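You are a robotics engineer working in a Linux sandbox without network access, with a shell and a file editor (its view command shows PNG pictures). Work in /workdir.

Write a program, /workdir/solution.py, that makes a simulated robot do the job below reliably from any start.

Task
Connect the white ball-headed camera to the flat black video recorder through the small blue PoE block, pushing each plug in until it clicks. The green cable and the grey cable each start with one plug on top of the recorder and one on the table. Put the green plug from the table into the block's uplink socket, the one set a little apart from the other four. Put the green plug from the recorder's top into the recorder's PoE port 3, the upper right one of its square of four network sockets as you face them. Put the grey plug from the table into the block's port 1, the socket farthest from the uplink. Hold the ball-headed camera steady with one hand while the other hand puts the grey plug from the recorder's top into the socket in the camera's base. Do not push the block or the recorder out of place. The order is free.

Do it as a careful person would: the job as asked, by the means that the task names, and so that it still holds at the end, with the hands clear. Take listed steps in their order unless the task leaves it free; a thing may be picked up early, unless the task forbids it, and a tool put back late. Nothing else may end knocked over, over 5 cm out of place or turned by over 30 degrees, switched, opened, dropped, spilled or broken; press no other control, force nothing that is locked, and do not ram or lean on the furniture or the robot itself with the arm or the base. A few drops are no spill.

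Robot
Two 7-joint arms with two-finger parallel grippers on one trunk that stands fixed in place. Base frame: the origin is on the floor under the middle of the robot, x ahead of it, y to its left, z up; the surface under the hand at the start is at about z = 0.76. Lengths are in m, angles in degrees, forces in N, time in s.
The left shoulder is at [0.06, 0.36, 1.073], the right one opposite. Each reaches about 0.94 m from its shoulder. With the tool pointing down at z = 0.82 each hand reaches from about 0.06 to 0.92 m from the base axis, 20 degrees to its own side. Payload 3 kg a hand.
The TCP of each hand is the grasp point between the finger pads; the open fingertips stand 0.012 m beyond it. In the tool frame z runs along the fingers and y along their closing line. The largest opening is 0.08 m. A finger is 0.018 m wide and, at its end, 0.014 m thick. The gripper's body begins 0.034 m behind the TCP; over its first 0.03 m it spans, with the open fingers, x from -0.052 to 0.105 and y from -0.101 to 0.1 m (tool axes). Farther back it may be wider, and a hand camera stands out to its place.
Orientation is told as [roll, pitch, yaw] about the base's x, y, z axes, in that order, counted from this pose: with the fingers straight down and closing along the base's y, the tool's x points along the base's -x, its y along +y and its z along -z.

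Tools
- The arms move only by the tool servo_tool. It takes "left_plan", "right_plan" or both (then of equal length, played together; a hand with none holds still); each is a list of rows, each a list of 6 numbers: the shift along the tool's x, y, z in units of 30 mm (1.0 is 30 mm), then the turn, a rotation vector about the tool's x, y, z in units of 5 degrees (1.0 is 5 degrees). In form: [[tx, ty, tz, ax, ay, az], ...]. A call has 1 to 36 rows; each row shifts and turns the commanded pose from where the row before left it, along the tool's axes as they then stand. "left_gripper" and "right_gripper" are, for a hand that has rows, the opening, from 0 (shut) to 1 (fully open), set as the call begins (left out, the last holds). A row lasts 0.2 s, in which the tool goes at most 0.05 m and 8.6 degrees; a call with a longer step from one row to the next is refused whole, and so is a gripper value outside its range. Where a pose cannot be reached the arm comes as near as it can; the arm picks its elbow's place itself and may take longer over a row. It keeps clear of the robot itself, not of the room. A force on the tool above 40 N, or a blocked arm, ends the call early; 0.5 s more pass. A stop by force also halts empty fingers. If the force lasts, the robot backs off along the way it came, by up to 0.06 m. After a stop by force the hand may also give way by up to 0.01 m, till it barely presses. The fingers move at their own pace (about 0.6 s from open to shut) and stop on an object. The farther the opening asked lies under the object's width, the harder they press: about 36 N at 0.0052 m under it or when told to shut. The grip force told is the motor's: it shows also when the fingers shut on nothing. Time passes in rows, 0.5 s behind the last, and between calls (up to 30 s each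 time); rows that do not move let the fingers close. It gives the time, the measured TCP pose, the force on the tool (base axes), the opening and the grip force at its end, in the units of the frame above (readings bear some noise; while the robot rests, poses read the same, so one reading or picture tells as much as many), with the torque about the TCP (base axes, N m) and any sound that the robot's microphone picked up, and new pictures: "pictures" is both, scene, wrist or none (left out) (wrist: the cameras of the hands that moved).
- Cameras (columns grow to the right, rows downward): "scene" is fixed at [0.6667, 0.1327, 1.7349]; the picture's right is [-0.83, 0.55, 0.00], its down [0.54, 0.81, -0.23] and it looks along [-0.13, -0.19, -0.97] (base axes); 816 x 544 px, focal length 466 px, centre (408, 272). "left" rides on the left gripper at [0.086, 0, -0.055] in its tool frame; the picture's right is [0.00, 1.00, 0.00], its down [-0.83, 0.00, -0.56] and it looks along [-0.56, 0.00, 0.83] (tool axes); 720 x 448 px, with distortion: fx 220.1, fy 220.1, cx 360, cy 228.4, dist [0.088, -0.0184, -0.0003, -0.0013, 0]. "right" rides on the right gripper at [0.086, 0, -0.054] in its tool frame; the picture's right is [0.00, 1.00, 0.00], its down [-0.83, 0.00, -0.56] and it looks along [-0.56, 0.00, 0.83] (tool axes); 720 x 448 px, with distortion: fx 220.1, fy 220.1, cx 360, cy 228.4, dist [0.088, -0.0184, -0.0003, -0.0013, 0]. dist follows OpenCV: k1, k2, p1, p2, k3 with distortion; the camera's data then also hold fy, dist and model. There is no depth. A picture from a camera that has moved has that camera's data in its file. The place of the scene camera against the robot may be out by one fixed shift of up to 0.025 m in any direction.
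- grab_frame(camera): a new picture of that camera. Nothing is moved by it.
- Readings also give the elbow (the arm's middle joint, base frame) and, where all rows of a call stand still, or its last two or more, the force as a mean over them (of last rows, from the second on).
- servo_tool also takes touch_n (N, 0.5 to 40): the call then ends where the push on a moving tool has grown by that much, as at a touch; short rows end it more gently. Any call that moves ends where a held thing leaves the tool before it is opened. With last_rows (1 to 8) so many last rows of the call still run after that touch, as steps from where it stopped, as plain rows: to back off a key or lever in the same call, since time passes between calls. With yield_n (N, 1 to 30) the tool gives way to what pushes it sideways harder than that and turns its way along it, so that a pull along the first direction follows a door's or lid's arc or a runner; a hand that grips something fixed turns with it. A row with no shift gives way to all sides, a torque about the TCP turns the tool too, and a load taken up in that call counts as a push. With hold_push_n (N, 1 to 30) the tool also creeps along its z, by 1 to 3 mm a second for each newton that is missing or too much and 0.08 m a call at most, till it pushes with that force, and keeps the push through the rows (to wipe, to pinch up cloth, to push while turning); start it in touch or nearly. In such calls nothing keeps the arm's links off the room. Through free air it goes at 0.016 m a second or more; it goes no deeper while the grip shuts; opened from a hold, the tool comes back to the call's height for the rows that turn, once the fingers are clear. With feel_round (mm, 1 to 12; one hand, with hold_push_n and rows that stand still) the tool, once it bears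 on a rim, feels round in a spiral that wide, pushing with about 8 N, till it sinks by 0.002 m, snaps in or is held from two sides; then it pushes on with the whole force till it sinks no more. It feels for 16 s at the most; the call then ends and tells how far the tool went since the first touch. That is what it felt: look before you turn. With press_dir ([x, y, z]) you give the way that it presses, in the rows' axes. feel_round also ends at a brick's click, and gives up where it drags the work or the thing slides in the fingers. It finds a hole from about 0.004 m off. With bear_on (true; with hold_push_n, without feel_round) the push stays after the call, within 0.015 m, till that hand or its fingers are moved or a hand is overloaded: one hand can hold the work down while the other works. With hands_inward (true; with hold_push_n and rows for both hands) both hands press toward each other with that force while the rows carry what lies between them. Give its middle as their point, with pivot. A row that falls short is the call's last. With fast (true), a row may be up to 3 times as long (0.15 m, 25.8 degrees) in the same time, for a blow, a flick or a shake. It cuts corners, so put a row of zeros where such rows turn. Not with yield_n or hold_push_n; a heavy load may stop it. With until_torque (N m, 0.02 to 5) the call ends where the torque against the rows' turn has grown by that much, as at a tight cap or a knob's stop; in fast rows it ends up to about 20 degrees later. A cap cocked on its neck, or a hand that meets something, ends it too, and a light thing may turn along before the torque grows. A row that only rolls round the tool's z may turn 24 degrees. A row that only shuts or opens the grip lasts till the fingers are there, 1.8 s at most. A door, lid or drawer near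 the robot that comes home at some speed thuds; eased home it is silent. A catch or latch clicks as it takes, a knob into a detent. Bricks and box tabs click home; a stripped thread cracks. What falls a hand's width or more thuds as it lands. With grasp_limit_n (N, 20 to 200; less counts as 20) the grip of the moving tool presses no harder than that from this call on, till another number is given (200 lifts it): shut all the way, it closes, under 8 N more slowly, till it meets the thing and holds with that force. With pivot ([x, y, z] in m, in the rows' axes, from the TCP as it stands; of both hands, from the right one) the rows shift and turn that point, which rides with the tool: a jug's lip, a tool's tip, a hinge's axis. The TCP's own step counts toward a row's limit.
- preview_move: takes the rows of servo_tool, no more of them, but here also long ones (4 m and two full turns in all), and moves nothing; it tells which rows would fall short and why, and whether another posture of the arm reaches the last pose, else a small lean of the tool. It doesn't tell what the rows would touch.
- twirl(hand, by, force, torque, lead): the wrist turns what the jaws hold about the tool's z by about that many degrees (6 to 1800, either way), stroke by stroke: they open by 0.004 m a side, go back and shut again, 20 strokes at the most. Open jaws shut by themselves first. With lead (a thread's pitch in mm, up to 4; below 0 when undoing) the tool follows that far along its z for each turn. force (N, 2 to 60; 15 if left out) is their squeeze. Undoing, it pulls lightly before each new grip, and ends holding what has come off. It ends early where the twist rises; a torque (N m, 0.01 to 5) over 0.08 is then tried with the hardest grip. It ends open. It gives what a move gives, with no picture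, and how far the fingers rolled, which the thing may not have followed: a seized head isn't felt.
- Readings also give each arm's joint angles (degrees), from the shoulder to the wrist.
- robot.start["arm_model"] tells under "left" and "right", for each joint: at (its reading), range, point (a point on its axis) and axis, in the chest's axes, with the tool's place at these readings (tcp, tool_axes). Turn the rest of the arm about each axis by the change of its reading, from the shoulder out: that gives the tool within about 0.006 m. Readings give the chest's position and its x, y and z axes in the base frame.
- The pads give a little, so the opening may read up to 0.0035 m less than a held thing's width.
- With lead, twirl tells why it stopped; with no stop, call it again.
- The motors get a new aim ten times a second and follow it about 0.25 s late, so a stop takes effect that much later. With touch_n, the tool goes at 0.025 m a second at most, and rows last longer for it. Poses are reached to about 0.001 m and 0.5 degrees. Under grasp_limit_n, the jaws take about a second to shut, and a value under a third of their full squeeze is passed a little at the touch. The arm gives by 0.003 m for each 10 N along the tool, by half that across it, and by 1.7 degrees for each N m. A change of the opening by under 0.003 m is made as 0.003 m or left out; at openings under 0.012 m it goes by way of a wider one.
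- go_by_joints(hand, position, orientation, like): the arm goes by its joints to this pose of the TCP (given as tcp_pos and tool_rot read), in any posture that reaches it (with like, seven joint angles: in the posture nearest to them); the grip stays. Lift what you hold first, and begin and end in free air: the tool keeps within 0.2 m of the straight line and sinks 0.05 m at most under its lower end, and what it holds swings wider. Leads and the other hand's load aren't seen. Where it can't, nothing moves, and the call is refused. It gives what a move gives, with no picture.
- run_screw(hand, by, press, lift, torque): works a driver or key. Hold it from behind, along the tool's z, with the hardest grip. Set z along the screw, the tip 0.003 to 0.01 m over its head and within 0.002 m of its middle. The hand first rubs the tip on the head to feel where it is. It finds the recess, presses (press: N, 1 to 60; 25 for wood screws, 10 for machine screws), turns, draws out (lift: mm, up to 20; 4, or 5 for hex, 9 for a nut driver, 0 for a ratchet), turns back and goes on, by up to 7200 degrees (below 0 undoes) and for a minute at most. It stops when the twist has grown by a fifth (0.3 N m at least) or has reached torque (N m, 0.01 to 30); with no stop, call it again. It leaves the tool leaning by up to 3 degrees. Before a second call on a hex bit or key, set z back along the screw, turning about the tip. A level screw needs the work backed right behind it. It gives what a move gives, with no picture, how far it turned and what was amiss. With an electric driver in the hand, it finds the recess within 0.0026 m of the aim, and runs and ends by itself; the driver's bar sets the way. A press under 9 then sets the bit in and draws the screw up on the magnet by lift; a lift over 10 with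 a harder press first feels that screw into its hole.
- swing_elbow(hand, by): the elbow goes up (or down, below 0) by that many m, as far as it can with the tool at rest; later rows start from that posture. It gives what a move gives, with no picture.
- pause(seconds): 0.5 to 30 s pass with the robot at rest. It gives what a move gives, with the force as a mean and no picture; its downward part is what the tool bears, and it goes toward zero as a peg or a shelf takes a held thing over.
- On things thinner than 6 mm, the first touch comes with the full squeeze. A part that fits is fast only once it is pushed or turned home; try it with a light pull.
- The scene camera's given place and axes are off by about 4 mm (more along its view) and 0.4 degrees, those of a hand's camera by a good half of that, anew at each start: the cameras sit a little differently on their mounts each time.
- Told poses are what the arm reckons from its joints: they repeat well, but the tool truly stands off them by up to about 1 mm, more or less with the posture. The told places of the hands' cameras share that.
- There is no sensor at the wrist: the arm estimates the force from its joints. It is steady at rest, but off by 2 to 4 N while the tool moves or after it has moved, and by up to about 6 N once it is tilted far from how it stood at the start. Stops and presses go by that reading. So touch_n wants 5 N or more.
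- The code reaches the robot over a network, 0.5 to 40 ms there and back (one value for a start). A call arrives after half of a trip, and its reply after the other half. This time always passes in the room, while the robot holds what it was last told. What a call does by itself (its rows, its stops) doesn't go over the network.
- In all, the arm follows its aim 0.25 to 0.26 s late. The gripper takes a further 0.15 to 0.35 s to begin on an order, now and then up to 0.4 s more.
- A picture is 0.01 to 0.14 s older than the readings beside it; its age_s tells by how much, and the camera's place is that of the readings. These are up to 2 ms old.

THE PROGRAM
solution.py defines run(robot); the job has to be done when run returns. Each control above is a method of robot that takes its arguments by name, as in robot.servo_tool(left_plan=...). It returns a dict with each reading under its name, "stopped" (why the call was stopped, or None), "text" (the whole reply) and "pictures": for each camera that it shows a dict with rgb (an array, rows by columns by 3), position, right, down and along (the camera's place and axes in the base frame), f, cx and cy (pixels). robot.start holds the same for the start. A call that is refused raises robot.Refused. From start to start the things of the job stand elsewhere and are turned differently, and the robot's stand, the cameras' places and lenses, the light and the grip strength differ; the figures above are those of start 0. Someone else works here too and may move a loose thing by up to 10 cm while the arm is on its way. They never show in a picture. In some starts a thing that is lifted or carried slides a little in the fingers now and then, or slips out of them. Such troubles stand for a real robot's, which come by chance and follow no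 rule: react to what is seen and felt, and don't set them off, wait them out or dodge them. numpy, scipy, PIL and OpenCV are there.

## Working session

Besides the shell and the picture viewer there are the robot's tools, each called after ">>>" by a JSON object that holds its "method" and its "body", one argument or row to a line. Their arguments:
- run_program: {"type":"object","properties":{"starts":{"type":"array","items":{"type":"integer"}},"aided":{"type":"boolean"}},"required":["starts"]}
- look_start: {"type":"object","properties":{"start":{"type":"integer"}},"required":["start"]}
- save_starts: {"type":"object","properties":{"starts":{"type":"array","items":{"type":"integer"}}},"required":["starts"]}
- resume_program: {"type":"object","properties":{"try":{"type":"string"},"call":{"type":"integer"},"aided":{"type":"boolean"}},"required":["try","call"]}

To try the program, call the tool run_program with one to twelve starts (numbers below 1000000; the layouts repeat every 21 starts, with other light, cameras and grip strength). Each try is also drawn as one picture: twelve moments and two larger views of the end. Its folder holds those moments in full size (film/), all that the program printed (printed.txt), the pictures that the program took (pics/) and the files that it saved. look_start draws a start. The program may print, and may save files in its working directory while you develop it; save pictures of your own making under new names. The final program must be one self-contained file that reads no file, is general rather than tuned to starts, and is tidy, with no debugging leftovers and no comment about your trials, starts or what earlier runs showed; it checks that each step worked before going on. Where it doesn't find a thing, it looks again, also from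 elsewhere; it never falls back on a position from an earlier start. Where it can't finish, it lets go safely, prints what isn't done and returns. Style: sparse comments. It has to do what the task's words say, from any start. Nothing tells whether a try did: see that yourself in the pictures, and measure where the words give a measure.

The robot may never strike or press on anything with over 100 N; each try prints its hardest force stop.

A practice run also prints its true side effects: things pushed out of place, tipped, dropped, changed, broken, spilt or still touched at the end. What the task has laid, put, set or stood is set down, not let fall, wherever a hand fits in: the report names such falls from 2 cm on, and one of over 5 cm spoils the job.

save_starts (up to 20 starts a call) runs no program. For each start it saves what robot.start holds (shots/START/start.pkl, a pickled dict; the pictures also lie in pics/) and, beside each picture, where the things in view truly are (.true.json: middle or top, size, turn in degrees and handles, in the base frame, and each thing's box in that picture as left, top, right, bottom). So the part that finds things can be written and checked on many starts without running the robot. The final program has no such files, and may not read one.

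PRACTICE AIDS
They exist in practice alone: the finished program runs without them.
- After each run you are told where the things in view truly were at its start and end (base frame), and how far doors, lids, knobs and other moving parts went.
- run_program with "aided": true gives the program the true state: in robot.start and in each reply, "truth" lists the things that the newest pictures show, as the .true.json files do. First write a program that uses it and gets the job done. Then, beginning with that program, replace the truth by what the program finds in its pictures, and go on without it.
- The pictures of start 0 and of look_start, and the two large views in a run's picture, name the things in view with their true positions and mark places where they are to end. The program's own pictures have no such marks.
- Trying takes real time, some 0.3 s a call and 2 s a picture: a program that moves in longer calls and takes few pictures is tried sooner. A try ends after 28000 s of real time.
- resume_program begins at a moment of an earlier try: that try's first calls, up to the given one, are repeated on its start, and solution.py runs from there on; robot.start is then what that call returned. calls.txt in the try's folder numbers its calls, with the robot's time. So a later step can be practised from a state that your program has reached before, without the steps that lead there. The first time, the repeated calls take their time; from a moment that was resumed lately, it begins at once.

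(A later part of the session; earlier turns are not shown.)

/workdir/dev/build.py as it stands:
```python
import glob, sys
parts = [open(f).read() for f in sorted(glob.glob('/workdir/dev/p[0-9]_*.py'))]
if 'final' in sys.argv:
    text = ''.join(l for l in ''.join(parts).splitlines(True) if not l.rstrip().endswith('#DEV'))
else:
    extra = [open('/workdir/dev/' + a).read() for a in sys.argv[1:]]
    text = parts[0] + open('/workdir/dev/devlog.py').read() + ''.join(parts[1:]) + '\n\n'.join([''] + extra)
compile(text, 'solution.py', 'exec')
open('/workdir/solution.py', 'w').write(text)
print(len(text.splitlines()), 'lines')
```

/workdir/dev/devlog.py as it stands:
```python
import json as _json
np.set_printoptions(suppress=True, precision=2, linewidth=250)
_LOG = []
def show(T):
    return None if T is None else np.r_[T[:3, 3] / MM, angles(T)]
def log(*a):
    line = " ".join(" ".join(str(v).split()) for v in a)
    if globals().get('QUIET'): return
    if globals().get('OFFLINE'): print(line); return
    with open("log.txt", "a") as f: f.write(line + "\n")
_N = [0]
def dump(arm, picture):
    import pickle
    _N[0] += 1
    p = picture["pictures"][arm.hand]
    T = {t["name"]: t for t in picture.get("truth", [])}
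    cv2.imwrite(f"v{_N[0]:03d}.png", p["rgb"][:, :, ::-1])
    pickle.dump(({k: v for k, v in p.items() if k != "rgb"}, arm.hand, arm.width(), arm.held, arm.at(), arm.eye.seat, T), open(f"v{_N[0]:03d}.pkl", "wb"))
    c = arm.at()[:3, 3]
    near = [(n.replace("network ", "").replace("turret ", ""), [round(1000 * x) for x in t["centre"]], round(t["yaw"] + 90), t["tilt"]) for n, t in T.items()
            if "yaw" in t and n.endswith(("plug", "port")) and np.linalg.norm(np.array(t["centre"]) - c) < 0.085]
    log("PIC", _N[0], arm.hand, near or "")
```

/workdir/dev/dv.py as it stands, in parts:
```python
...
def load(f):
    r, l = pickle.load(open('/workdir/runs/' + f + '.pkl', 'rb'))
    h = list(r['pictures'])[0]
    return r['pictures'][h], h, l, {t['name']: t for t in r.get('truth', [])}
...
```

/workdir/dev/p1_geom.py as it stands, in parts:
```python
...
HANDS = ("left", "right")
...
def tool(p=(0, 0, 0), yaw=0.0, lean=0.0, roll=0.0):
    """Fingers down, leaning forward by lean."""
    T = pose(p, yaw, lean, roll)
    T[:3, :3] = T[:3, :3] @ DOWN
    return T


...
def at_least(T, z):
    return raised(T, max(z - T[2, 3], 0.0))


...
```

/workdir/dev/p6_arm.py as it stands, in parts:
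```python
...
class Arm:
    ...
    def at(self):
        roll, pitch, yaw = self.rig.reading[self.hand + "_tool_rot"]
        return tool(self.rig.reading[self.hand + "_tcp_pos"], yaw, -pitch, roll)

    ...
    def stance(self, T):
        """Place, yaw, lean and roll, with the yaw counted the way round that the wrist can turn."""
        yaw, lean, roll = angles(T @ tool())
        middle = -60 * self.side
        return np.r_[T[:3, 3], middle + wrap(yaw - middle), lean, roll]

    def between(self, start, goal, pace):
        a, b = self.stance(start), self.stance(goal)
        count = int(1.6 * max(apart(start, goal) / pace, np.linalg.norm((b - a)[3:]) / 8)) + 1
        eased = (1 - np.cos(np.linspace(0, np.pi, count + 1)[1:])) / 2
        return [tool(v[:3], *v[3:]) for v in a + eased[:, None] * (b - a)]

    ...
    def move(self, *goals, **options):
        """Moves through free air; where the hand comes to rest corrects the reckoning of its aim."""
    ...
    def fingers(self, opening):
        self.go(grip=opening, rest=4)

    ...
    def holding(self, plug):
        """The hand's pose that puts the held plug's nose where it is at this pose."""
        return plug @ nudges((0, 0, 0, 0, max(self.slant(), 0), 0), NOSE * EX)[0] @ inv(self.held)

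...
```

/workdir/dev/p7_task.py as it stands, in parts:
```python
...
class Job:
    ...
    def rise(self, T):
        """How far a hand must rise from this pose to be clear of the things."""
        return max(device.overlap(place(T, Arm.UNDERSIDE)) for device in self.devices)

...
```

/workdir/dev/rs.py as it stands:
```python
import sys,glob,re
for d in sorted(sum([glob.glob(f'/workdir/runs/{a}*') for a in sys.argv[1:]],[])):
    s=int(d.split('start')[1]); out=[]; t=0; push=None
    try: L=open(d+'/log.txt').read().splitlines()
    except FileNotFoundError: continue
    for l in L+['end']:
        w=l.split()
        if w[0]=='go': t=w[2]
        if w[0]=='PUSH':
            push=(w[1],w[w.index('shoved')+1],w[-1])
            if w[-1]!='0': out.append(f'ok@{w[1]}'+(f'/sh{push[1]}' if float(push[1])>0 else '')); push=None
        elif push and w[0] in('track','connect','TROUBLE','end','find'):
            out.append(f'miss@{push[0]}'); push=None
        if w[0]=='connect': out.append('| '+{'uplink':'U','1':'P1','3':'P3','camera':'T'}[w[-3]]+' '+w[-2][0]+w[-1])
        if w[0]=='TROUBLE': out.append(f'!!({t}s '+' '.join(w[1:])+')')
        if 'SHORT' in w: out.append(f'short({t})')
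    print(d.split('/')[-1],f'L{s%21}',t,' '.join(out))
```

```bash
cd /workdir; python3 dev/rs.py 018 | cut -c1-300; python3 dev/t_slide.py 018; n=$(grep -n TROUBLE runs/018_start3/log.txt | head -1 | cut -d: -f1); awk -v n=$n 'NR>=n-8 && NR<=n+32' runs/018_start3/log.txt | cut -c1-230; grep -h "^PUSH" runs/018_start5/log.txt | cut -c1-200
```

```text
018_start3 L3 268.0 | U l14 ok@14/sh0.6 | P1 l14 short(77.9) !!(77.9s the plug slipped out of the fingers) | P3 r14 ok@14 | T r20 ok@14 | P1 l19 ok@14
018_start5 L5 234.8 | U l14 ok@14 | P1 l14 ok@14/sh0.3 | P3 r14 ok@14 | T r20 ok@14
018_start6 L6 229.6 | U l14 ok@14 | P1 l14 ok@14 | P3 r14 ok@14 | T r20 ok@14
018_start3 L3 Ul14 42N 1 1 1 | P1l14 42N -1 | P3r14 42N 5 5 5 | Tr20 42N -1 -1 -1 | P1l19 42N 0 -1 -1
018_start5 L5 Ul14 44N 1 0 1 | P1l14 44N -1 0 0 | P3r14 44N 4 4 4 | Tr20 44N -1 -1 -2
018_start6 L6 Ul14 38N 1 2 1 | P1l14 38N -1 3 4 | P3r14 38N 4 6 7 | Tr20 38N -1 -1 -1
PIC 13 left [('second grey plug', [740, 290, 765], 0, 89)]
pick [739.16 289.76 766.22 -0.01 -0. -0. ] 0.96 grey
go left 72.9 [732.02 289.76 790.54 -0.01 14. -0. ] err [-0.12 0.04 -0.04] 0.1 F [0.9 0.1 0.5] 0.0317 0.0    
go left 74.7 [732.02 289.76 776.54 -0.01 14. -0. ] err [-0.12 -0.06 -0.44] 0.2 F [0.4 0.4 1.4] 0.0317 0.0    
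go left 76.4 [732.07 289.81 776.53 0.02 14.04 -0.04] err [-0.17 -0.11 -0.43] 0.2 F [0.4 0.3 1.8] 0.0122 42.2    
PIC 14 left [('second grey plug', [740, 290, 765], 0, 89)]
held [-0. 0.06 -1.25 0.01 -0.29 0. ] nose [-0. 0.06 -1.36] 0.75 1.0
go left 77.9 [820.43 297.01 825.32 0.6 14.29 0.1 ] err [-85.43 -6.41 -0.82] 0.7 F [ 0.2 0. -0.1] 0.0 32.5 stopped in row 5 (left hand): the held thing left the tool; the commanded pose is now the measured one  SHORT ['stopped in r
TROUBLE the plug slipped out of the fingers
go left 79.6 [735. 290.6 824.5 0.1 13.9 0.1] err [ 0. -0.3 0.1] 0.0 F [ 0.9 0.1 -0.2] 0.024 0.2    
go left 81.2 [735. 290.6 874.5 0.1 13.9 0.1] err [-0.1 -0.1 -0.2] 0.1 F [ 1. 1. -1.2] 0.024 0.0    
go left 84.9 [ 450. 420. 1000. 0. -0. 0.] err [-0.2 -0.7 -0.3] 0.3 F [-0.1 -0.4 -0.2] 0.024 0.1    
go right 86.0 [ 450. -420. 1000. 0. -0. 0.] err [ 0.3 -0.2 -0.5] 0.3 F [ 0.2 -1.9 0. ] 0.08 0.1    
go left 90.2 [ 620. 210. 1000. 0. -8. 0.] err [-0.4 -0.5 0.6] 0.2 F [ 0.2 0.7 -1.1] 0.08 0.1    
go right 93.5 [ 620. -210. 1000. 0. -8. 0.] err [ 0.3 -0.5 -1.3] 0.4 F [ 1.2 -0.5 -1.9] 0.08 0.1    
PIC 15 left 
PIC 16 right 
find PoE block [921.57 250.51 762.12 0.18 0. 0. ] 0.9
find recorder [ 858.55 -272.36 760.38 34.89 0. -0. ] 0.7
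find camera [689.04 30.05 761.79 9.98 -0. -0. ] 0.89
plug grey [743.12 288.47 766.82 -0.07 -0. 0. ] 0.95
plug grey [548.33 528.5 764.99 -83.37 -0. -0. ] 0.75
plug grey [ 718.75 -180.85 813.34 -0.2 -0. -0. ] 0.95
plug green [ 742.6 -306.02 811.94 34.06 0. 0. ] 0.9
connect the green plug from the recorder in its port 3 right 14
go left 100.6 [ 450. 420. 1000. 0. -0. 0.] err [-0.3 -0.4 0. ] 0.2 F [0.6 0.5 0.5] 0.08 0.0    
go right 103.9 [ 784.02 -278.01 871.94 34.06 0. 0. ] err [ 0.48 -0.59 -1.54] 0.3 F [1.6 0.6 1.1] 0.048 0.2    
PIC 17 right [('first green plug', [741, -306, 813], 35, 95)]
pick [ 742.21 -305.85 811.69 35.64 -0. -0. ] 0.84 green
go right 106.2 [ 736.42 -310.01 836.01 35.64 14. -0. ] err [-0.92 0.21 0.09] 0.4 F [ 0.9 -0.8 1.1] 0.032 0.1    
go right 108.0 [ 736.42 -310.01 822.01 35.64 14. -0. ] err [-0.22 -0.09 0.59] 0.3 F [ 0.2 -0.9 -0.6] 0.032 0.1    
go right 109.7 [ 736.41 -310.02 821.97 35.6 13.96 -0.02] err [-0.21 -0.08 0.63] 0.3 F [ 0.3 -0.8 -0.4] 0.0125 41.8    
PIC 18 right [('first green plug', [741, -306, 813], 35, 95)]
held [-0.07 -0.07 0.87 0.04 4.62 -0. ] nose [-0.14 -0.06 2.68] 0.77 1.0
go right 112.8 [ 619.06 -282. 838.98 34.72 9.08 -0.11] err [-0.26 0.2 0.72] 0.2 F [ 3.2 -0.4 -0.8] 0.0125 41.5    
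go right 114.3 [ 639.93 -297.93 838.98 34.72 9.08 -0.11] err [-0.23 -0.07 0.42] 0.2 F [ 1.9 1.3 -1.1] 0.0125 42.2    
PIC 19 right [('first green plug', [644, -294, 829], 35, 90), ('third poe port', [675, -244, 791], 35, 90)]
held [-0. -0.01 0.02 0.05 -0.04 -0. ] nose [-0. 0.01 0. ] 0.77 1.0
go right 116.6 [ 611.31 -256.91 838.96 34.67 9.12 -0.11] err [-0.01 -0.09 0.44] 0.3 F [ 2.8 -1. -1.1] 0.0125 41.7    
PIC 20 right [('first green plug', [616, -253, 829], 35, 90), ('third poe port', [675, -244, 791], 35, 90)]
held [-0. -0.01 -0.04 0.03 0.1 -0. ] nose [-0. 0. -0.] 0.79 1.0
PUSH 4 nose [ 3.74 -0.06 -0.78] reached 3.2 lag 0.3 shoved 0.5 F [-0.9 -0.31 -1. ] 0
PUSH 8 nose [ 8.53 0.27 -0.68] reached 7.7 lag -0.0 shoved 0.9 F [-1.1 -0.51 -0.2 ] 0
PUSH 14 nose [13.79 0.11 -0.24] reached 14.0 lag 1.1 shoved 0 F [-6.7 0.56 3.8 ] 1
PUSH 4 nose [ 4.06 0.01 -1.11] reached 5.2 lag -0.1 shoved 0 F [-2. -0.89 -1. ] 0
PUSH 8 nose [ 7.67 0.49 -1.21] reached 8.5 lag 0.3 shoved 0 F [-1.5 -0.89 -0.8 ] 0
PUSH 14 nose [13.45 0.4 -0.75] reached 13.2 lag 0.5 shoved 0.3 F [-5.21 -0.17 3.29] 1
PUSH 4 nose [ 4.33 0.16 -0.95] reached 4.3 lag -0.3 shoved 0.0 F [-2.19 0.19 -0.3 ] 0
PUSH 8 nose [ 8.35 0.16 -1.16] reached 8.4 lag -0.4 shoved 0.0 F [-1.74 0.48 0. ] 0
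PUSH 14 nose [13.8 0.15 -0.91] reached 13.8 lag 0.2 shoved 0.0 F [-0.84 0.71 -0.6 ] 1
PUSH 4 nose [ 3.49 0. -1.07] reached 3.5 lag 0.5 shoved 0.0 F [-1.85 -0.93 1.5 ] 0
PUSH 8 nose [ 8.09 0.01 -0.66] reached 8.1 lag -0.1 shoved 0.0 F [-3.31 0.59 1.09] 0
PUSH 14 nose [13.83 0.24 0.69] reached 13.8 lag 0.2 shoved 0.0 F [-3.74 -1.65 3.99] 1
```

```bash
cd /workdir
cat > dev/x6.py <<'EOF'
# experiment: every plug is let go once on its way
import random as _random
_dropped = set()
_carry = Job.carry
_connect = Job.connect
def connect(self, link):
    self.now = link
    _connect(self, link)
Job.connect = connect
def carry(self, arm, plug):
    if self.now.words not in _dropped:
        _dropped.add(self.now.words)
        _random.seed(float(self.now.plug[0, 3]))
        f = _random.uniform(0.35, 1.0)
        goal = arm.holding(plug)
        height = max(T[2, 3] + self.rise(T) for T in [arm.aim] + arm.between(arm.aim, goal, 0.02))
        a, b = arm.stance(at_least(arm.aim, height)), arm.stance(at_least(goal, height))
        v = a + f * (b - a)
        arm.move(at_least(arm.aim, height), tool(v[:3], *v[3:]), pace=0.025)
        log("DROP", round(f, 2), show(arm.at() @ arm.held))
        arm.fingers(0.22)
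        arm.fingers(0)
    _carry(self, arm, plug)
Job.carry = carry
_survey = Job.survey
def survey(self, link):
    try:
        _survey(self, link)
    finally:
        T = {t["name"]: t for t in self.rig.robot.grab_frame(camera="scene").get("truth", [])}
        for h in HANDS: T.update({t["name"]: t for t in self.rig.robot.grab_frame(camera=h).get("truth", [])})
        log("TRUE", [(n[:-13], [round(1000 * x) for x in t["centre"]], round(t["yaw"] + 90), t["tilt"], {k: v for k, v in t.items() if k not in ("name", "centre", "yaw", "tilt", "box", "size")} if 0 else "") for n, t in T.items() if n.endswith("network plug") and ("green" in n or "grey" in n)])
Job.survey = survey
EOF
python3 dev/build.py x6.py; python3 - <<'EOF'
import pickle
print(pickle.load(open('/workdir/runs/018_start3/v014.pkl','rb'))[-1]['second grey network plug'])
print(pickle.load(open('/workdir/runs/018_start3/v014.pkl','rb'))[-1].get('second grey network plug latch'))
EOF
```

```text
1100 lines
{'name': 'second grey network plug', 'centre': [0.74, 0.29, 0.765], 'size': [0.013, 0.01, 0.045], 'yaw': -90.0, 'tilt': 89, 'foot_top_z': [0.76, 0.77]}
{'name': 'second grey network plug latch', 'centre': [0.754, 0.29, 0.77], 'handles': [[0.745, 0.29, 0.772]], 'moves': 'turns', 'axis': [0.0, -1.0, 0.0], 'pivot': [0.762, 0.29, 0.768], 'now': -0.0, 'shut_open': [0.0, 8.0]}
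```

>>> {"method": "run_program", "body": {
  "starts": [1,8,2,4,10,14],
  "aided": true
}}

```text
start 1: the program ran to its end; ended at 700 s after 348 calls; force stops 0; side effects: green plug a was not pressed home; picture: runs/019_start1/film.png
truly, at the start (base frame, m): second green network plug middle [0.72, 0.13, 0.765], turned -90.0 degrees; poe block uplink port middle [0.843, 0.159, 0.774], turned -90.0 degrees; first green network plug middle [0.691, -0.356, 0.813], turned -55.0 degrees; third poe port middle [0.625, -0.294, 0.791], turned -55.0 degrees; second grey network plug middle [0.69, 0.24, 0.765], turned -90.0 degrees; first poe block port middle [0.843, 0.249, 0.774], turned -90.0 degrees; turret camera middle [0.604, -0.022, 0.776], turned 85.0 degrees; first grey network plug middle [0.67, -0.23, 0.812], turned -91.0 degrees; recorder poe adapter lead middle [0.541, 0.317, 0.765]; camera adapter lead middle [0.588, 0.32, 0.771]; grey network cable middle [0.593, -0.192, 0.78]; first grey network plug latch middle [0.683, -0.23, 0.817], turned to -0.0 degrees (shut 0.0, open 8.0); recorder poe power plug middle [0.5, 0.36, 0.765], turned 180.0 degrees; first green network plug latch middle [0.702, -0.348, 0.819], turned to -0.0 degrees (shut 0.0, open 8.0); turret camera head middle [0.597, -0.021, 0.817], turned to -0.0 degrees (shut 0.0, open 60.0); second grey network plug latch middle [0.704, 0.24, 0.77], turned to -0.0 degrees (shut 0.0, open 8.0)
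truly, at the end (base frame, m): second green network plug middle [0.828, 0.159, 0.773], turned -91.0 degrees; poe block uplink port middle [0.845, 0.159, 0.774], turned -91.0 degrees; first green network plug middle [0.6, -0.312, 0.769], turned -45.0 degrees; third poe port middle [0.625, -0.294, 0.791], turned -55.0 degrees; second grey network plug middle [0.829, 0.249, 0.773], turned -91.0 degrees; first poe block port middle [0.847, 0.249, 0.774], turned -91.0 degrees; turret camera middle [0.604, -0.022, 0.776], turned 85.0 degrees; first grey network plug middle [0.721, -0.079, 0.766], turned -16.0 degrees; first left outlet switch middle [0.536, 0.49, 0.801], turned to 12.0 degrees (shut -12.0, open 12.0); recorder poe adapter middle [0.58, 0.474, 0.809], turned -90.0 degrees; recorder poe power plug middle [0.5, 0.36, 0.765], turned 180.0 degrees; recorder poe adapter lead middle [0.541, 0.317, 0.765]; camera adapter lead middle [0.588, 0.32, 0.771]; first green network plug latch middle [0.606, -0.301, 0.775], turned to -0.0 degrees (shut 0.0, open 8.0); second left outlet switch middle [0.676, 0.49, 0.801], turned to 12.0 degrees (shut -12.0, open 12.0); camera power plug middle [0.67, 0.34, 0.765], turned 180.0 degrees
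truly, parts that move: first grey network plug latch turns from 0 (shut) to 8 (open) degrees: -0 at the start, -0 to -0 on the way, -0 at the end; first green network plug latch turns from 0 (shut) to 8 (open) degrees: -0 at the start, -0 to -0 on the way, -0 at the end; turret camera head turns from 0 (shut) to 60 (open) degrees: -0 at the start, -0 to -0 on the way, -0 at the end; second grey network plug latch turns from 0 (shut) to 8 (open) degrees: -0 at the start, -0 to -0 on the way, -0 at the end; second green network plug latch turns from 0 (shut) to 8 (open) degrees: -0 at the start, -0 to -0 on the way, -0 at the end; first blue network plug latch turns from 0 (shut) to 8 (open) degrees: -0 at the start, -0 to -0 on the way, -0 at the end; second blue network plug latch turns from 0 (shut) to 8 (open) degrees: -0 at the start, -0 to -0 on the way, -0 at the end; first left outlet switch turns from -12 (shut) to 12 (open) degrees: 12 at the start, 12 to 12 on the way, 12 at the end
Trouble with the green plug from the table in the block's uplink: the plug slipped out of the fingers.
Trouble with the grey plug from the table in the block's port 1: the plug slipped out of the fingers.
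Trouble with the green plug from the recorder in its port 3: the plug slipped out of the fingers.
Trouble with the grey plug from the recorder in the camera: the plug slipped out of the fingers.
Trouble with the green plug from the recorder in its port 3: the plug is not where it seemed to be.
Trouble with the grey plug from the recorder in the camera: the right hand was stopped on its way.
Trouble with the green plug from the recorder in its port 3: the plug is not where it seemed to be.
Trouble with the grey plug from the recorder in the camera: the right hand was stopped on its way.
Trouble with the green plug from the recorder in its port 3: the plug or its socket was not found.
Trouble with the grey plug from the recorder in the camera: the right hand was stopped on its way.
Trouble with the green plug from the recorder in its port 3: the plug or its socket was not found.
Trouble with the grey plug from the recorder in the camera: the right hand was stopped on its way.
Trouble with the green plug from the recorder in its port 3: the plug or its socket was not found.
Trouble with the grey plug from the recorder in the camera: the right hand was stopped on its way.
NOT done: the green plug from the recorder in its port 3
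NOT done: the grey plug from the recorder in the camera

start 8: the program ran to its end; ended at 480 s after 264 calls; force stops 0; side effects: grey plug a was dropped, not set down; picture: runs/019_start8/film.png
truly, at the start (base frame, m): second green network plug middle [0.72, 0.13, 0.765], turned -90.0 degrees; poe block uplink port middle [0.843, 0.159, 0.774], turned -90.0 degrees; first green network plug middle [0.692, -0.356, 0.813], turned -55.0 degrees; third poe port middle [0.625, -0.294, 0.791], turned -55.0 degrees; second grey network plug middle [0.69, 0.24, 0.765], turned -90.0 degrees; first poe block port middle [0.843, 0.249, 0.774], turned -90.0 degrees; turret camera middle [0.625, -0.01, 0.776], turned -163.0 degrees; first grey network plug middle [0.67, -0.23, 0.812], turned -90.0 degrees; turret camera network port middle [0.612, 0.033, 0.771], turned -163.0 degrees; first grey network plug latch middle [0.683, -0.23, 0.816], turned to -0.0 degrees (shut 0.0, open 8.0); first green network plug latch middle [0.702, -0.348, 0.819], turned to -0.0 degrees (shut 0.0, open 8.0); grey network cable middle [0.556, -0.192, 0.769]; camera adapter lead middle [0.582, 0.327, 0.771]; second grey network plug latch middle [0.704, 0.24, 0.77], turned to -0.0 degrees (shut 0.0, open 8.0); camera power plug middle [0.67, 0.34, 0.765], turned 180.0 degrees; green network cable middle [0.762, -0.181, 0.789]
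truly, at the end (base frame, m): second green network plug middle [0.826, 0.158, 0.773], turned -90.0 degrees; poe block uplink port middle [0.843, 0.159, 0.774], turned -90.0 degrees; first green network plug middle [0.611, -0.304, 0.79], turned -55.0 degrees; third poe port middle [0.625, -0.294, 0.791], turned -55.0 degrees; second grey network plug middle [0.825, 0.248, 0.773], turned -90.0 degrees; first poe block port middle [0.843, 0.249, 0.774], turned -90.0 degrees; turret camera middle [0.625, -0.01, 0.776], turned -163.0 degrees; first grey network plug middle [0.65, 0.099, 0.767], turned -109.0 degrees; turret camera network port middle [0.612, 0.033, 0.771], turned -163.0 degrees; first left outlet switch middle [0.536, 0.49, 0.801], turned to 12.0 degrees (shut -12.0, open 12.0); recorder poe adapter middle [0.58, 0.474, 0.809], turned -90.0 degrees; recorder poe power plug middle [0.5, 0.36, 0.765], turned 180.0 degrees; recorder poe adapter lead middle [0.541, 0.317, 0.765]; camera adapter lead middle [0.582, 0.327, 0.771]; camera power plug middle [0.67, 0.34, 0.765], turned 180.0 degrees; camera adapter middle [0.72, 0.478, 0.805], turned -90.0 degrees
truly, parts that move: first grey network plug latch turns from 0 (shut) to 8 (open) degrees: -0 at the start, -0 to -0 on the way, -0 at the end; first green network plug latch turns from 0 (shut) to 8 (open) degrees: -0 at the start, -0 to -0 on the way, -0 at the end; second grey network plug latch turns from 0 (shut) to 8 (open) degrees: -0 at the start, -0 to -0 on the way, -0 at the end; second green network plug latch turns from 0 (shut) to 8 (open) degrees: -0 at the start, -0 to -0 on the way, -0 at the end; turret camera head turns from 0 (shut) to 60 (open) degrees: -0 at the start, -0 to -0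 on the way, -0 at the end; first blue network plug latch turns from 0 (shut) to 8 (open) degrees: -0 at the start, -0 to -0 on the way, -0 at the end; second blue network plug latch turns from 0 (shut) to 8 (open) degrees: -0 at the start, -0 to -0 on the way, -0 at the end; first left outlet switch turns from -12 (shut) to 12 (open) degrees: 12 at the start, 12 to 12 on the way, 12 at the end
Trouble with the green plug from the table in the block's uplink: the plug slipped out of the fingers.
Trouble with the grey plug from the table in the block's port 1: the plug slipped out of the fingers.
Trouble with the green plug from the recorder in its port 3: the plug slipped out of the fingers.
Trouble with the grey plug from the recorder in the camera: the plug slipped out of the fingers.
Trouble with the grey plug from the recorder in the camera: the fingers did not close on the plug's boot.
Trouble with the grey plug from the recorder in the camera: the fingers did not close on the plug's boot.
Trouble with the grey plug from the recorder in the camera: the fingers did not close on the plug's boot.
Trouble with the grey plug from the recorder in the camera: the fingers did not close on the plug's boot.
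Trouble with the grey plug from the recorder in the camera: the fingers did not close on the plug's boot.
NOT done: the grey plug from the recorder in the camera

start 2: the program ran to its end; ended at 483 s after 269 calls; force stops 0; side effects: none; picture: runs/019_start2/film.png
truly, at the start (base frame, m): second green network plug middle [0.72, 0.28, 0.765], turned -90.0 degrees; poe block uplink port middle [0.843, 0.309, 0.774], turned -90.0 degrees; first green network plug middle [0.691, -0.206, 0.813], turned -55.0 degrees; third poe port middle [0.625, -0.144, 0.791], turned -55.0 degrees; second grey network plug middle [0.69, 0.39, 0.765], turned -90.0 degrees; first poe block port middle [0.843, 0.399, 0.774], turned -90.0 degrees; turret camera middle [0.651, 0.135, 0.776], turned -84.0 degrees; first grey network plug middle [0.67, -0.08, 0.812], turned -90.0 degrees; turret camera network port middle [0.607, 0.13, 0.771], turned -84.0 degrees; first grey network plug latch middle [0.684, -0.08, 0.816], turned to -0.0 degrees (shut 0.0, open 8.0); first green network plug latch middle [0.702, -0.198, 0.819], turned to -0.0 degrees (shut 0.0, open 8.0); grey network cable middle [0.565, -0.055, 0.769]; green network cable middle [0.763, -0.03, 0.789]; video recorder middle [0.804, -0.176, 0.783], turned -55.0 degrees; recorder poe adapter lead middle [0.541, 0.467, 0.765]; turret camera head middle [0.658, 0.136, 0.817], turned to -0.0 degrees (shut 0.0, open 60.0)
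truly, at the end (base frame, m): second green network plug middle [0.826, 0.309, 0.773], turned -90.0 degrees; first green network plug middle [0.611, -0.154, 0.79], turned -55.0 degrees; third poe port middle [0.625, -0.144, 0.791], turned -55.0 degrees; second grey network plug middle [0.827, 0.399, 0.773], turned -90.0 degrees; turret camera middle [0.651, 0.135, 0.776], turned -83.0 degrees; first grey network plug middle [0.59, 0.128, 0.77], turned -83.0 degrees; turret camera network port middle [0.607, 0.13, 0.771], turned -83.0 degrees; recorder poe power plug middle [0.5, 0.51, 0.765], turned 180.0 degrees; recorder poe adapter lead middle [0.541, 0.467, 0.765]; camera adapter lead middle [0.587, 0.47, 0.771]; recorder poe adapter middle [0.58, 0.624, 0.809], turned -90.0 degrees; first left outlet switch middle [0.536, 0.64, 0.801], turned to 12.0 degrees (shut -12.0, open 12.0); camera power plug middle [0.67, 0.49, 0.765], turned 180.0 degrees; camera lead splitter middle [0.355, -0.66, 0.765], turned -90.0 degrees; recorder power plug middle [0.7, -0.54, 0.765], turned 0.0 degrees; camera power lead middle [0.348, -0.681, 0.766]
truly, parts that move: first grey network plug latch turns from 0 (shut) to 8 (open) degrees: -0 at the start, -0 to -0 on the way, -0 at the end; first green network plug latch turns from 0 (shut) to 8 (open) degrees: -0 at the start, -0 to 4.4 on the way, -0 at the end; turret camera head turns from 0 (shut) to 60 (open) degrees: -0 at the start, -0.2 to -0 on the way, -0.1 at the end; second green network plug latch turns from 0 (shut) to 8 (open) degrees: -0 at the start, -0 to -0 on the way, -0 at the end; first blue network plug latch turns from 0 (shut) to 8 (open) degrees: -0 at the start, -0 to -0 on the way, -0 at the end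; second blue network plug latch turns from 0 (shut) to 8 (open) degrees: -0 at the start, -0 to -0 on the way, -0 at the end; second grey network plug latch turns from 0 (shut) to 8 (open) degrees: -0 at the start, -0 to -0 on the way, -0 at the end; first left outlet switch turns from -12 (shut) to 12 (open) degrees: 12 at the start, 12 to 12 on the way, 12 at the end
Trouble with the green plug from the table in the block's uplink: the plug slipped out of the fingers.
Trouble with the grey plug from the table in the block's port 1: the plug slipped out of the fingers.
Trouble with the green plug from the recorder in its port 3: the plug slipped out of the fingers.
Trouble with the grey plug from the recorder in the camera: the plug slipped out of the fingers.
Trouble with the grey plug from the recorder in the camera: the plug is not to be made out in the fingers.

start 4: the program ran to its end; ended at 711 s after 355 calls; force stops 0; side effects: green plug a was not pressed home; grey plug a was not pressed home; picture: runs/019_start4/film.png
truly, at the start (base frame, m): second green network plug middle [0.82, 0.18, 0.765], turned -90.0 degrees; poe block uplink port middle [0.943, 0.209, 0.774], turned -90.0 degrees; first green network plug middle [0.792, -0.306, 0.813], turned -55.0 degrees; third poe port middle [0.725, -0.244, 0.791], turned -55.0 degrees; second grey network plug middle [0.79, 0.29, 0.765], turned -90.0 degrees; first poe block port middle [0.943, 0.299, 0.774], turned -90.0 degrees; turret camera middle [0.71, 0.02, 0.776], turned -90.0 degrees; first grey network plug middle [0.77, -0.18, 0.812], turned -90.0 degrees; turret camera network port middle [0.666, 0.02, 0.771], turned -90.0 degrees; first grey network plug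 latch middle [0.784, -0.18, 0.816], turned to -0.0 degrees (shut 0.0, open 8.0); recorder poe adapter lead middle [0.641, 0.368, 0.765]; recorder poe power plug middle [0.6, 0.41, 0.765], turned 180.0 degrees; camera adapter lead middle [0.69, 0.373, 0.771]; first green network plug latch middle [0.802, -0.298, 0.818], turned to -0.0 degrees (shut 0.0, open 8.0); turret camera head middle [0.717, 0.02, 0.817], turned to -0.0 degrees (shut 0.0, open 60.0); grey network cable middle [0.72, 0.0, 0.768]
truly, at the end (base frame, m): second green network plug middle [0.925, 0.208, 0.773], turned -90.0 degrees; poe block uplink port middle [0.943, 0.208, 0.774], turned -90.0 degrees; first green network plug middle [0.703, -0.266, 0.769], turned -44.0 degrees; second grey network plug middle [0.925, 0.298, 0.773], turned -90.0 degrees; first poe block port middle [0.943, 0.298, 0.774], turned -90.0 degrees; turret camera middle [0.71, 0.02, 0.776], turned -90.0 degrees; first grey network plug middle [0.664, -0.005, 0.788], turned -28.0 degrees; turret camera network port middle [0.666, 0.02, 0.771], turned -90.0 degrees; recorder poe power plug middle [0.6, 0.41, 0.765], turned 180.0 degrees; first left outlet switch middle [0.636, 0.54, 0.801], turned to 12.0 degrees (shut -12.0, open 12.0); recorder poe adapter lead middle [0.641, 0.368, 0.765]; recorder poe adapter middle [0.68, 0.524, 0.809], turned -90.0 degrees; camera adapter lead middle [0.69, 0.373, 0.771]; camera power plug middle [0.77, 0.39, 0.765], turned 180.0 degrees; second left outlet switch middle [0.776, 0.54, 0.801], turned to 12.0 degrees (shut -12.0, open 12.0); camera lead splitter middle [0.455, -0.76, 0.765], turned -90.0 degrees
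truly, parts that move: first grey network plug latch turns from 0 (shut) to 8 (open) degrees: -0 at the start, -0 to -0 on the way, -0 at the end; first green network plug latch turns from 0 (shut) to 8 (open) degrees: -0 at the start, -0 to -0 on the way, -0 at the end; turret camera head turns from 0 (shut) to 60 (open) degrees: -0 at the start, -0 to -0 on the way, -0 at the end; second grey network plug latch turns from 0 (shut) to 8 (open) degrees: -0 at the start, -0 to -0 on the way, -0 at the end; second green network plug latch turns from 0 (shut) to 8 (open) degrees: -0 at the start, -0 to 1.3 on the way, -0 at the end; first blue network plug latch turns from 0 (shut) to 8 (open) degrees: -0 at the start, -0 to -0 on the way, -0 at the end; second blue network plug latch turns from 0 (shut) to 8 (open) degrees: -0 at the start, -0 to -0 on the way, -0 at the end; first left outlet switch turns from -12 (shut) to 12 (open) degrees: 12 at the start, 12 to 12 on the way, 12 at the end
Trouble with the green plug from the table in the block's uplink: the plug slipped out of the fingers.
Trouble with the grey plug from the table in the block's port 1: the plug slipped out of the fingers.
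Trouble with the green plug from the recorder in its port 3: the plug slipped out of the fingers.
Trouble with the grey plug from the recorder in the camera: the plug slipped out of the fingers.
Trouble with the green plug from the recorder in its port 3: the plug is not where it seemed to be.
Trouble with the grey plug from the recorder in the camera: the plug or its socket was not found.
Trouble with the green plug from the recorder in its port 3: the plug is not where it seemed to be.
Trouble with the grey plug from the recorder in the camera: the plug or its socket was not found.
Trouble with the green plug from the recorder in its port 3: the plug is not where it seemed to be.
Trouble with the grey plug from the recorder in the camera: the plug or its socket was not found.
Trouble with the green plug from the recorder in its port 3: the plug or its socket was not found.
Trouble with the grey plug from the recorder in the camera: the plug or its socket was not found.
Trouble with the green plug from the recorder in its port 3: the plug or its socket was not found.
Trouble with the grey plug from the recorder in the camera: the plug or its socket was not found.
NOT done: the green plug from the recorder in its port 3
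NOT done: the grey plug from the recorder in the camera

start 10: the program ran to its end; ended at 689 s after 348 calls; force stops 0; side effects: green plug a was not pressed home; picture: runs/019_start10/film.png
truly, at the start (base frame, m): second green network plug middle [0.72, 0.23, 0.765], turned -90.0 degrees; poe block uplink port middle [0.843, 0.259, 0.774], turned -90.0 degrees; first green network plug middle [0.692, -0.256, 0.813], turned -55.0 degrees; second grey network plug middle [0.69, 0.34, 0.765], turned -90.0 degrees; first poe block port middle [0.843, 0.349, 0.774], turned -90.0 degrees; turret camera middle [0.635, 0.084, 0.776], turned -81.0 degrees; first grey network plug middle [0.67, -0.13, 0.812], turned -90.0 degrees; turret camera network port middle [0.591, 0.077, 0.771], turned -81.0 degrees; first grey network plug latch middle [0.684, -0.13, 0.816], turned to -0.0 degrees (shut 0.0, open 8.0); first green network plug latch middle [0.702, -0.248, 0.819], turned to -0.0 degrees (shut 0.0, open 8.0); green network cable middle [0.762, -0.08, 0.789]; video recorder middle [0.804, -0.226, 0.783], turned -55.0 degrees; grey network cable middle [0.559, -0.095, 0.769]; alarm input terminal block middle [0.743, -0.393, 0.791], turned -55.0 degrees; recorder poe adapter lead middle [0.541, 0.417, 0.765]; turret camera head middle [0.642, 0.085, 0.817], turned to -0.0 degrees (shut 0.0, open 60.0)
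truly, at the end (base frame, m): second green network plug middle [0.825, 0.26, 0.773], turned -91.0 degrees; poe block uplink port middle [0.843, 0.259, 0.774], turned -91.0 degrees; first green network plug middle [0.624, -0.245, 0.767], turned -28.0 degrees; third poe port middle [0.625, -0.194, 0.791], turned -55.0 degrees; second grey network plug middle [0.826, 0.349, 0.773], turned -91.0 degrees; first poe block port middle [0.844, 0.349, 0.774], turned -91.0 degrees; turret camera middle [0.636, 0.084, 0.776], turned -81.0 degrees; first grey network plug middle [0.575, 0.074, 0.77], turned -81.0 degrees; turret camera network port middle [0.592, 0.077, 0.771], turned -81.0 degrees; recorder poe power plug middle [0.5, 0.46, 0.765], turned 180.0 degrees; recorder poe adapter lead middle [0.541, 0.417, 0.765]; camera adapter lead middle [0.585, 0.427, 0.771]; recorder poe adapter middle [0.58, 0.574, 0.809], turned -90.0 degrees; first left outlet switch middle [0.536, 0.59, 0.801], turned to 12.0 degrees (shut -12.0, open 12.0); camera power plug middle [0.67, 0.44, 0.766], turned 180.0 degrees; first green network plug latch middle [0.628, -0.232, 0.772], turned to -0.0 degrees (shut 0.0, open 8.0)
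truly, parts that move: first grey network plug latch turns from 0 (shut) to 8 (open) degrees: -0 at the start, -0 to 6.9 on the way, -0 at the end; first green network plug latch turns from 0 (shut) to 8 (open) degrees: -0 at the start, -0 to -0 on the way, -0 at the end; turret camera head turns from 0 (shut) to 60 (open) degrees: -0 at the start, -0.3 to 0.2 on the way, -0.3 at the end; second green network plug latch turns from 0 (shut) to 8 (open) degrees: -0 at the start, -0 to -0 on the way, -0 at the end; second grey network plug latch turns from 0 (shut) to 8 (open) degrees: -0 at the start, -0 to -0 on the way, -0 at the end; first blue network plug latch turns from 0 (shut) to 8 (open) degrees: -0 at the start, -0 to -0 on the way, -0 at the end; second blue network plug latch turns from 0 (shut) to 8 (open) degrees: -0 at the start, -0 to -0 on the way, -0 at the end; first left outlet switch turns from -12 (shut) to 12 (open) degrees: 12 at the start, 12 to 12 on the way, 12 at the end
Trouble with the green plug from the table in the block's uplink: the plug slipped out of the fingers.
Trouble with the grey plug from the table in the block's port 1: the plug slipped out of the fingers.
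Trouble with the green plug from the recorder in its port 3: the plug slipped out of the fingers.
Trouble with the grey plug from the recorder in the camera: the plug slipped out of the fingers.
Trouble with the green plug from the recorder in its port 3: the plug is not where it seemed to be.
Trouble with the grey plug from the recorder in the camera: the camera is no longer where it was.
Trouble with the green plug from the recorder in its port 3: the plug is not where it seemed to be.
Trouble with the grey plug from the recorder in the camera: the plug has slid in the fingers.
Trouble with the green plug from the recorder in its port 3: the plug is not where it seemed to be.
Trouble with the green plug from the recorder in its port 3: the plug or its socket was not found.
Trouble with the green plug from the recorder in its port 3: the plug or its socket was not found.
NOT done: the green plug from the recorder in its port 3

start 14: the program ran to its end; ended at 532 s after 275 calls; force stops 0; side effects: green plug a was not pressed home; picture: runs/019_start14/film.png
truly, at the start (base frame, m): second green network plug middle [0.72, 0.18, 0.765], turned -90.0 degrees; poe block uplink port middle [0.843, 0.209, 0.774], turned -90.0 degrees; first green network plug middle [0.692, -0.306, 0.813], turned -55.0 degrees; second grey network plug middle [0.69, 0.29, 0.765], turned -90.0 degrees; first poe block port middle [0.843, 0.299, 0.774], turned -90.0 degrees; turret camera middle [0.61, 0.02, 0.776], turned -90.0 degrees; first grey network plug middle [0.67, -0.18, 0.812], turned -90.0 degrees; turret camera network port middle [0.566, 0.02, 0.771], turned -90.0 degrees; recorder poe adapter lead middle [0.541, 0.367, 0.765]; first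 grey network plug latch middle [0.683, -0.18, 0.816], turned to -0.0 degrees (shut 0.0, open 8.0); camera adapter lead middle [0.59, 0.373, 0.771]; first green network plug latch middle [0.702, -0.298, 0.818], turned to -0.0 degrees (shut 0.0, open 8.0); turret camera head middle [0.617, 0.02, 0.817], turned to -0.0 degrees (shut 0.0, open 60.0); recorder poe power plug middle [0.5, 0.41, 0.765], turned 180.0 degrees; second grey network plug latch middle [0.704, 0.29, 0.77], turned to -0.0 degrees (shut 0.0, open 8.0); camera power plug middle [0.67, 0.39, 0.765], turned 180.0 degrees
truly, at the end (base frame, m): second green network plug middle [0.825, 0.209, 0.773], turned -90.0 degrees; poe block uplink port middle [0.843, 0.209, 0.774], turned -90.0 degrees; first green network plug middle [0.619, -0.288, 0.768], turned -32.0 degrees; third poe port middle [0.625, -0.244, 0.791], turned -55.0 degrees; second grey network plug middle [0.825, 0.299, 0.773], turned -90.0 degrees; first poe block port middle [0.843, 0.299, 0.774], turned -90.0 degrees; turret camera middle [0.61, 0.019, 0.776], turned -90.0 degrees; first grey network plug middle [0.548, 0.019, 0.77], turned -90.0 degrees; turret camera network port middle [0.566, 0.019, 0.771], turned -90.0 degrees; recorder poe power plug middle [0.5, 0.41, 0.765], turned 180.0 degrees; recorder poe adapter middle [0.58, 0.524, 0.809], turned -90.0 degrees; recorder poe adapter lead middle [0.541, 0.367, 0.765]; camera adapter lead middle [0.589, 0.373, 0.771]; first green network plug latch middle [0.623, -0.276, 0.773], turned to -0.0 degrees (shut 0.0, open 8.0); camera power plug middle [0.67, 0.39, 0.765], turned 180.0 degrees; second left outlet switch middle [0.676, 0.54, 0.801], turned to 12.0 degrees (shut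 -12.0, open 12.0)
truly, parts that move: first grey network plug latch turns from 0 (shut) to 8 (open) degrees: -0 at the start, -0 to 4.2 on the way, -0 at the end; first green network plug latch turns from 0 (shut) to 8 (open) degrees: -0 at the start, -0 to -0 on the way, -0 at the end; turret camera head turns from 0 (shut) to 60 (open) degrees: -0 at the start, -0.2 to 0.1 on the way, -0.2 at the end; second grey network plug latch turns from 0 (shut) to 8 (open) degrees: -0 at the start, -0 to -0 on the way, -0 at the end; second green network plug latch turns from 0 (shut) to 8 (open) degrees: -0 at the start, -0 to -0 on the way, -0 at the end; first blue network plug latch turns from 0 (shut) to 8 (open) degrees: -0 at the start, -0 to -0 on the way, -0 at the end; second blue network plug latch turns from 0 (shut) to 8 (open) degrees: -0 at the start, -0 to -0 on the way, -0 at the end; second left outlet switch turns from -12 (shut) to 12 (open) degrees: 12 at the start, 12 to 12 on the way, 12 at the end
Trouble with the green plug from the table in the block's uplink: the plug slipped out of the fingers.
Trouble with the grey plug from the table in the block's port 1: the plug slipped out of the fingers.
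Trouble with the green plug from the recorder in its port 3: the plug slipped out of the fingers.
Trouble with the grey plug from the recorder in the camera: the plug slipped out of the fingers.
Trouble with the green plug from the recorder in its port 3: the plug is not where it seemed to be.
Trouble with the green plug from the recorder in its port 3: the plug is not where it seemed to be.
Trouble with the green plug from the recorder in its port 3: the plug is not where it seemed to be.
Trouble with the green plug from the recorder in its port 3: the plug or its socket was not found.
Trouble with the green plug from the recorder in its port 3: the plug or its socket was not found.
NOT done: the green plug from the recorder in its port 3
```

```bash
cd /workdir; python3 dev/rs.py 019 | sed 's/the plug slipped out of the fingers/SLIP/g; s/the plug is not where it seemed to be/NOTTHERE/g; s/the plug or its socket was not found/NOTFOUND/g' | cut -c1-420; for s in 1 8 2 4 10 14; do echo == $s; grep "^DROP" runs/019_start$s/log.txt | tr '\n' ' '; echo; grep "^TRUE" runs/019_start$s/log.txt | sed -n 5p | sed "s/, '')/)/g"; done
```

```text
019_start1 L1 699.9 | U l14 !!(28.3s SLIP) | P1 l14 !!(68.2s SLIP) | P3 r14 !!(105.6s SLIP) | T r20 !!(147.5s SLIP) | U l19 ok@14/sh0.9 | P1 l19 miss@4 ok@14/sh0.5 | P3 r19 !!(306.9s NOTTHERE) | T r21 short(339.6) !!(339.6s the right hand was stopped on its way) | P3 r19 !!(390.2s NOTTHERE) | T r21 short(424.8) !!(424.8s the right hand was stopped on its way) !!(473.8s NOTFOUND) | T r21 short(512.2) !!(512.2s the rig
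019_start10 L10 689.1 | U l14 !!(27.6s SLIP) | P1 l14 !!(67.2s SLIP) | P3 r14 !!(105.4s SLIP) | T r20 !!(144.5s SLIP) | U l19 ok@14 | P1 l19 ok@14/sh0.3 | P3 r19 !!(269.9s NOTTHERE) | T r25 !!(328.2s the camera is no longer where it was) | P3 r19 !!(377.4s NOTTHERE) | T r25 !!(437.1s the plug has slid in the fingers) | P3 r19 !!(487.2s NOTTHERE) | T r25 ok@16 !!(622.5s NOTFOUND) !!(674.5s NOTFOUND)
019_start14 L14 531.9 | U l14 !!(28.6s SLIP) | P1 l14 !!(68.9s SLIP) | P3 r14 !!(106.8s SLIP) | T r20 !!(145.8s SLIP) | U l19 ok@14 | P1 l19 ok@14 | P3 r19 !!(271.5s NOTTHERE) | T r25 ok@15 | P3 r19 !!(385.4s NOTTHERE) | P3 r19 !!(415.9s NOTTHERE) !!(464.1s NOTFOUND) !!(517.1s NOTFOUND)
019_start2 L2 482.8 | U l14 !!(28.7s SLIP) | P1 l14 !!(67.4s SLIP) | P3 r14 !!(105.4s SLIP) | T r20 !!(144.3s SLIP) | U l19 ok@14/sh0.5 | P1 l19 ok@14/sh0.8 | P3 r19 ok@15 | T r25 !!(352.8s the plug is not to be made out in the fingers) | T r25 miss@8 ok@14
019_start4 L4 711.1 | U l29 !!(26.9s SLIP) | P1 l25 !!(67.3s SLIP) | P3 r14 !!(106.7s SLIP) | T r20 !!(146.4s SLIP) | U l29 ok@15 | P1 l29 miss@8 ok@14 | P3 r19 !!(287.8s NOTTHERE) !!(331.7s NOTFOUND) | P3 r19 !!(361.2s NOTTHERE) !!(409.3s NOTFOUND) | P3 r19 !!(441.4s NOTTHERE) !!(488.4s NOTFOUND) !!(541.1s NOTFOUND) !!(593.6s NOTFOUND) !!(645.0s NOTFOUND) !!(696.8s NOTFOUND)
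019_start8 L8 479.8 | U l14 !!(26.4s SLIP) | P1 l14 !!(66.0s SLIP) | P3 r14 !!(104.5s SLIP) | T l20 !!(147.2s SLIP) | U l19 ok@14 | P1 l19 ok@14/sh0.7 | P3 r19 ok@14 | T l25 !!(328.5s the fingers did not close on the plug's boot) | T l25 !!(363.0s the fingers did not close on the plug's boot) | T l25 !!(398.0s the fingers did not close on the plug's boot) | T l25 !!(433.2s the fingers did not close on the plug's boot
== 1
DROP 0.88 [771.08 154.81 811.3 0.1 0.45 0.09] DROP 0.42 [725.43 243.85 811.81 0.1 -0.3 -0. ] DROP 0.83 [ 593.05 -333.76 827.58 35.16 0.94 0.1 ] DROP 0.66 [693.17 -92.35 825.77 114.71 0.41 0.09] 
TRUE [('second green', [769, 149, 765], -9, 91), ('first green', [600, -312, 769], 46, 99), ('second grey', [731, 243, 765], -10, 89), ('first grey', [721, -79, 766], 74, 85)]
== 8
DROP 0.38 [742.99 141.65 810.42 0.29 0.7 0. ] DROP 0.67 [750.95 246.64 810.12 0.28 -0.05 0. ] DROP 0.45 [ 639.33 -343.33 825.36 35.26 2.91 0.29] DROP 0.94 [598.58 72.31 869.95 -68.63 0.08 0. ] 
TRUE [('second green', [740, 140, 765], -3, 91), ('first green', [625, -346, 767], 62, 90), ('second grey', [755, 242, 765], 2, 92), ('first grey', [624, 120, 767], -4, 88)]
== 2
DROP 0.56 [754.77 296.15 831.31 0.15 0.53 -0.1 ] DROP 0.62 [747.48 394.35 809.59 -0.03 -0.16 0. ] DROP 0.74 [ 603.12 -185.46 828.33 35.07 1.39 0.1 ] DROP 0.54 [603.31 28.96 825.92 3.53 -0.56 -0.19] 
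TRUE [('second green', [747, 296, 765], -5, 91), ('first green', [605, -169, 769], 48, 99), ('second grey', [751, 391, 765], -1, 89), ('first grey', [625, 49, 767], 28, 85)]
== 4
DROP 0.35 [842.28 190.55 811.99 0.39 2.11 -0.18] DROP 0.84 [865.27 298. 811.09 -0.05 -0.06 -0. ] DROP 0.76 [ 701.2 -284.33 827.73 35.04 1.03 -0.11] DROP 0.82 [633.58 -15.8 857.7 0.47 -0.41 -0. ] 
TRUE [('second green', [839, 192, 765], -2, 93), ('first green', [703, -266, 769], 46, 99), ('second grey', [861, 286, 765], -10, 91), ('first grey', [664, -5, 788], 61, 88)]
== 10
DROP 0.56 [754.78 246.39 831.55 0.2 0.53 -0.1 ] DROP 0.97 [779.59 349.53 810.95 0.14 -0.11 -0. ] DROP 0.41 [ 640.21 -246.55 827.98 35.25 2.82 0. ] DROP 0.67 [576.84 2.79 826.89 5.78 -0.5 -0.19] 
TRUE [('second green', [750, 249, 765], -3, 91), ('first green', [624, -245, 767], 62, 90), ('second grey', [780, 341, 765], -3, 92), ('first grey', [599, 25, 767], 32, 82)]
== 14
DROP 0.69 [763.31 199.26 810.3 0.21 0.37 -0.2 ] DROP 0.99 [780.51 298.48 809.97 -0.01 0.05 0. ] DROP 0.51 [ 631.37 -292.42 828.34 35.07 1.99 0.19] DROP 0.49 [587.92 -81.91 857.04 0.18 -0.52 0. ] 
TRUE [('second green', [757, 197, 765], -5, 93), ('first green', [619, -288, 768], 58, 92), ('second grey', [772, 277, 765], -18, 91), ('first grey', [656, -100, 768], 23, 83)]
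```

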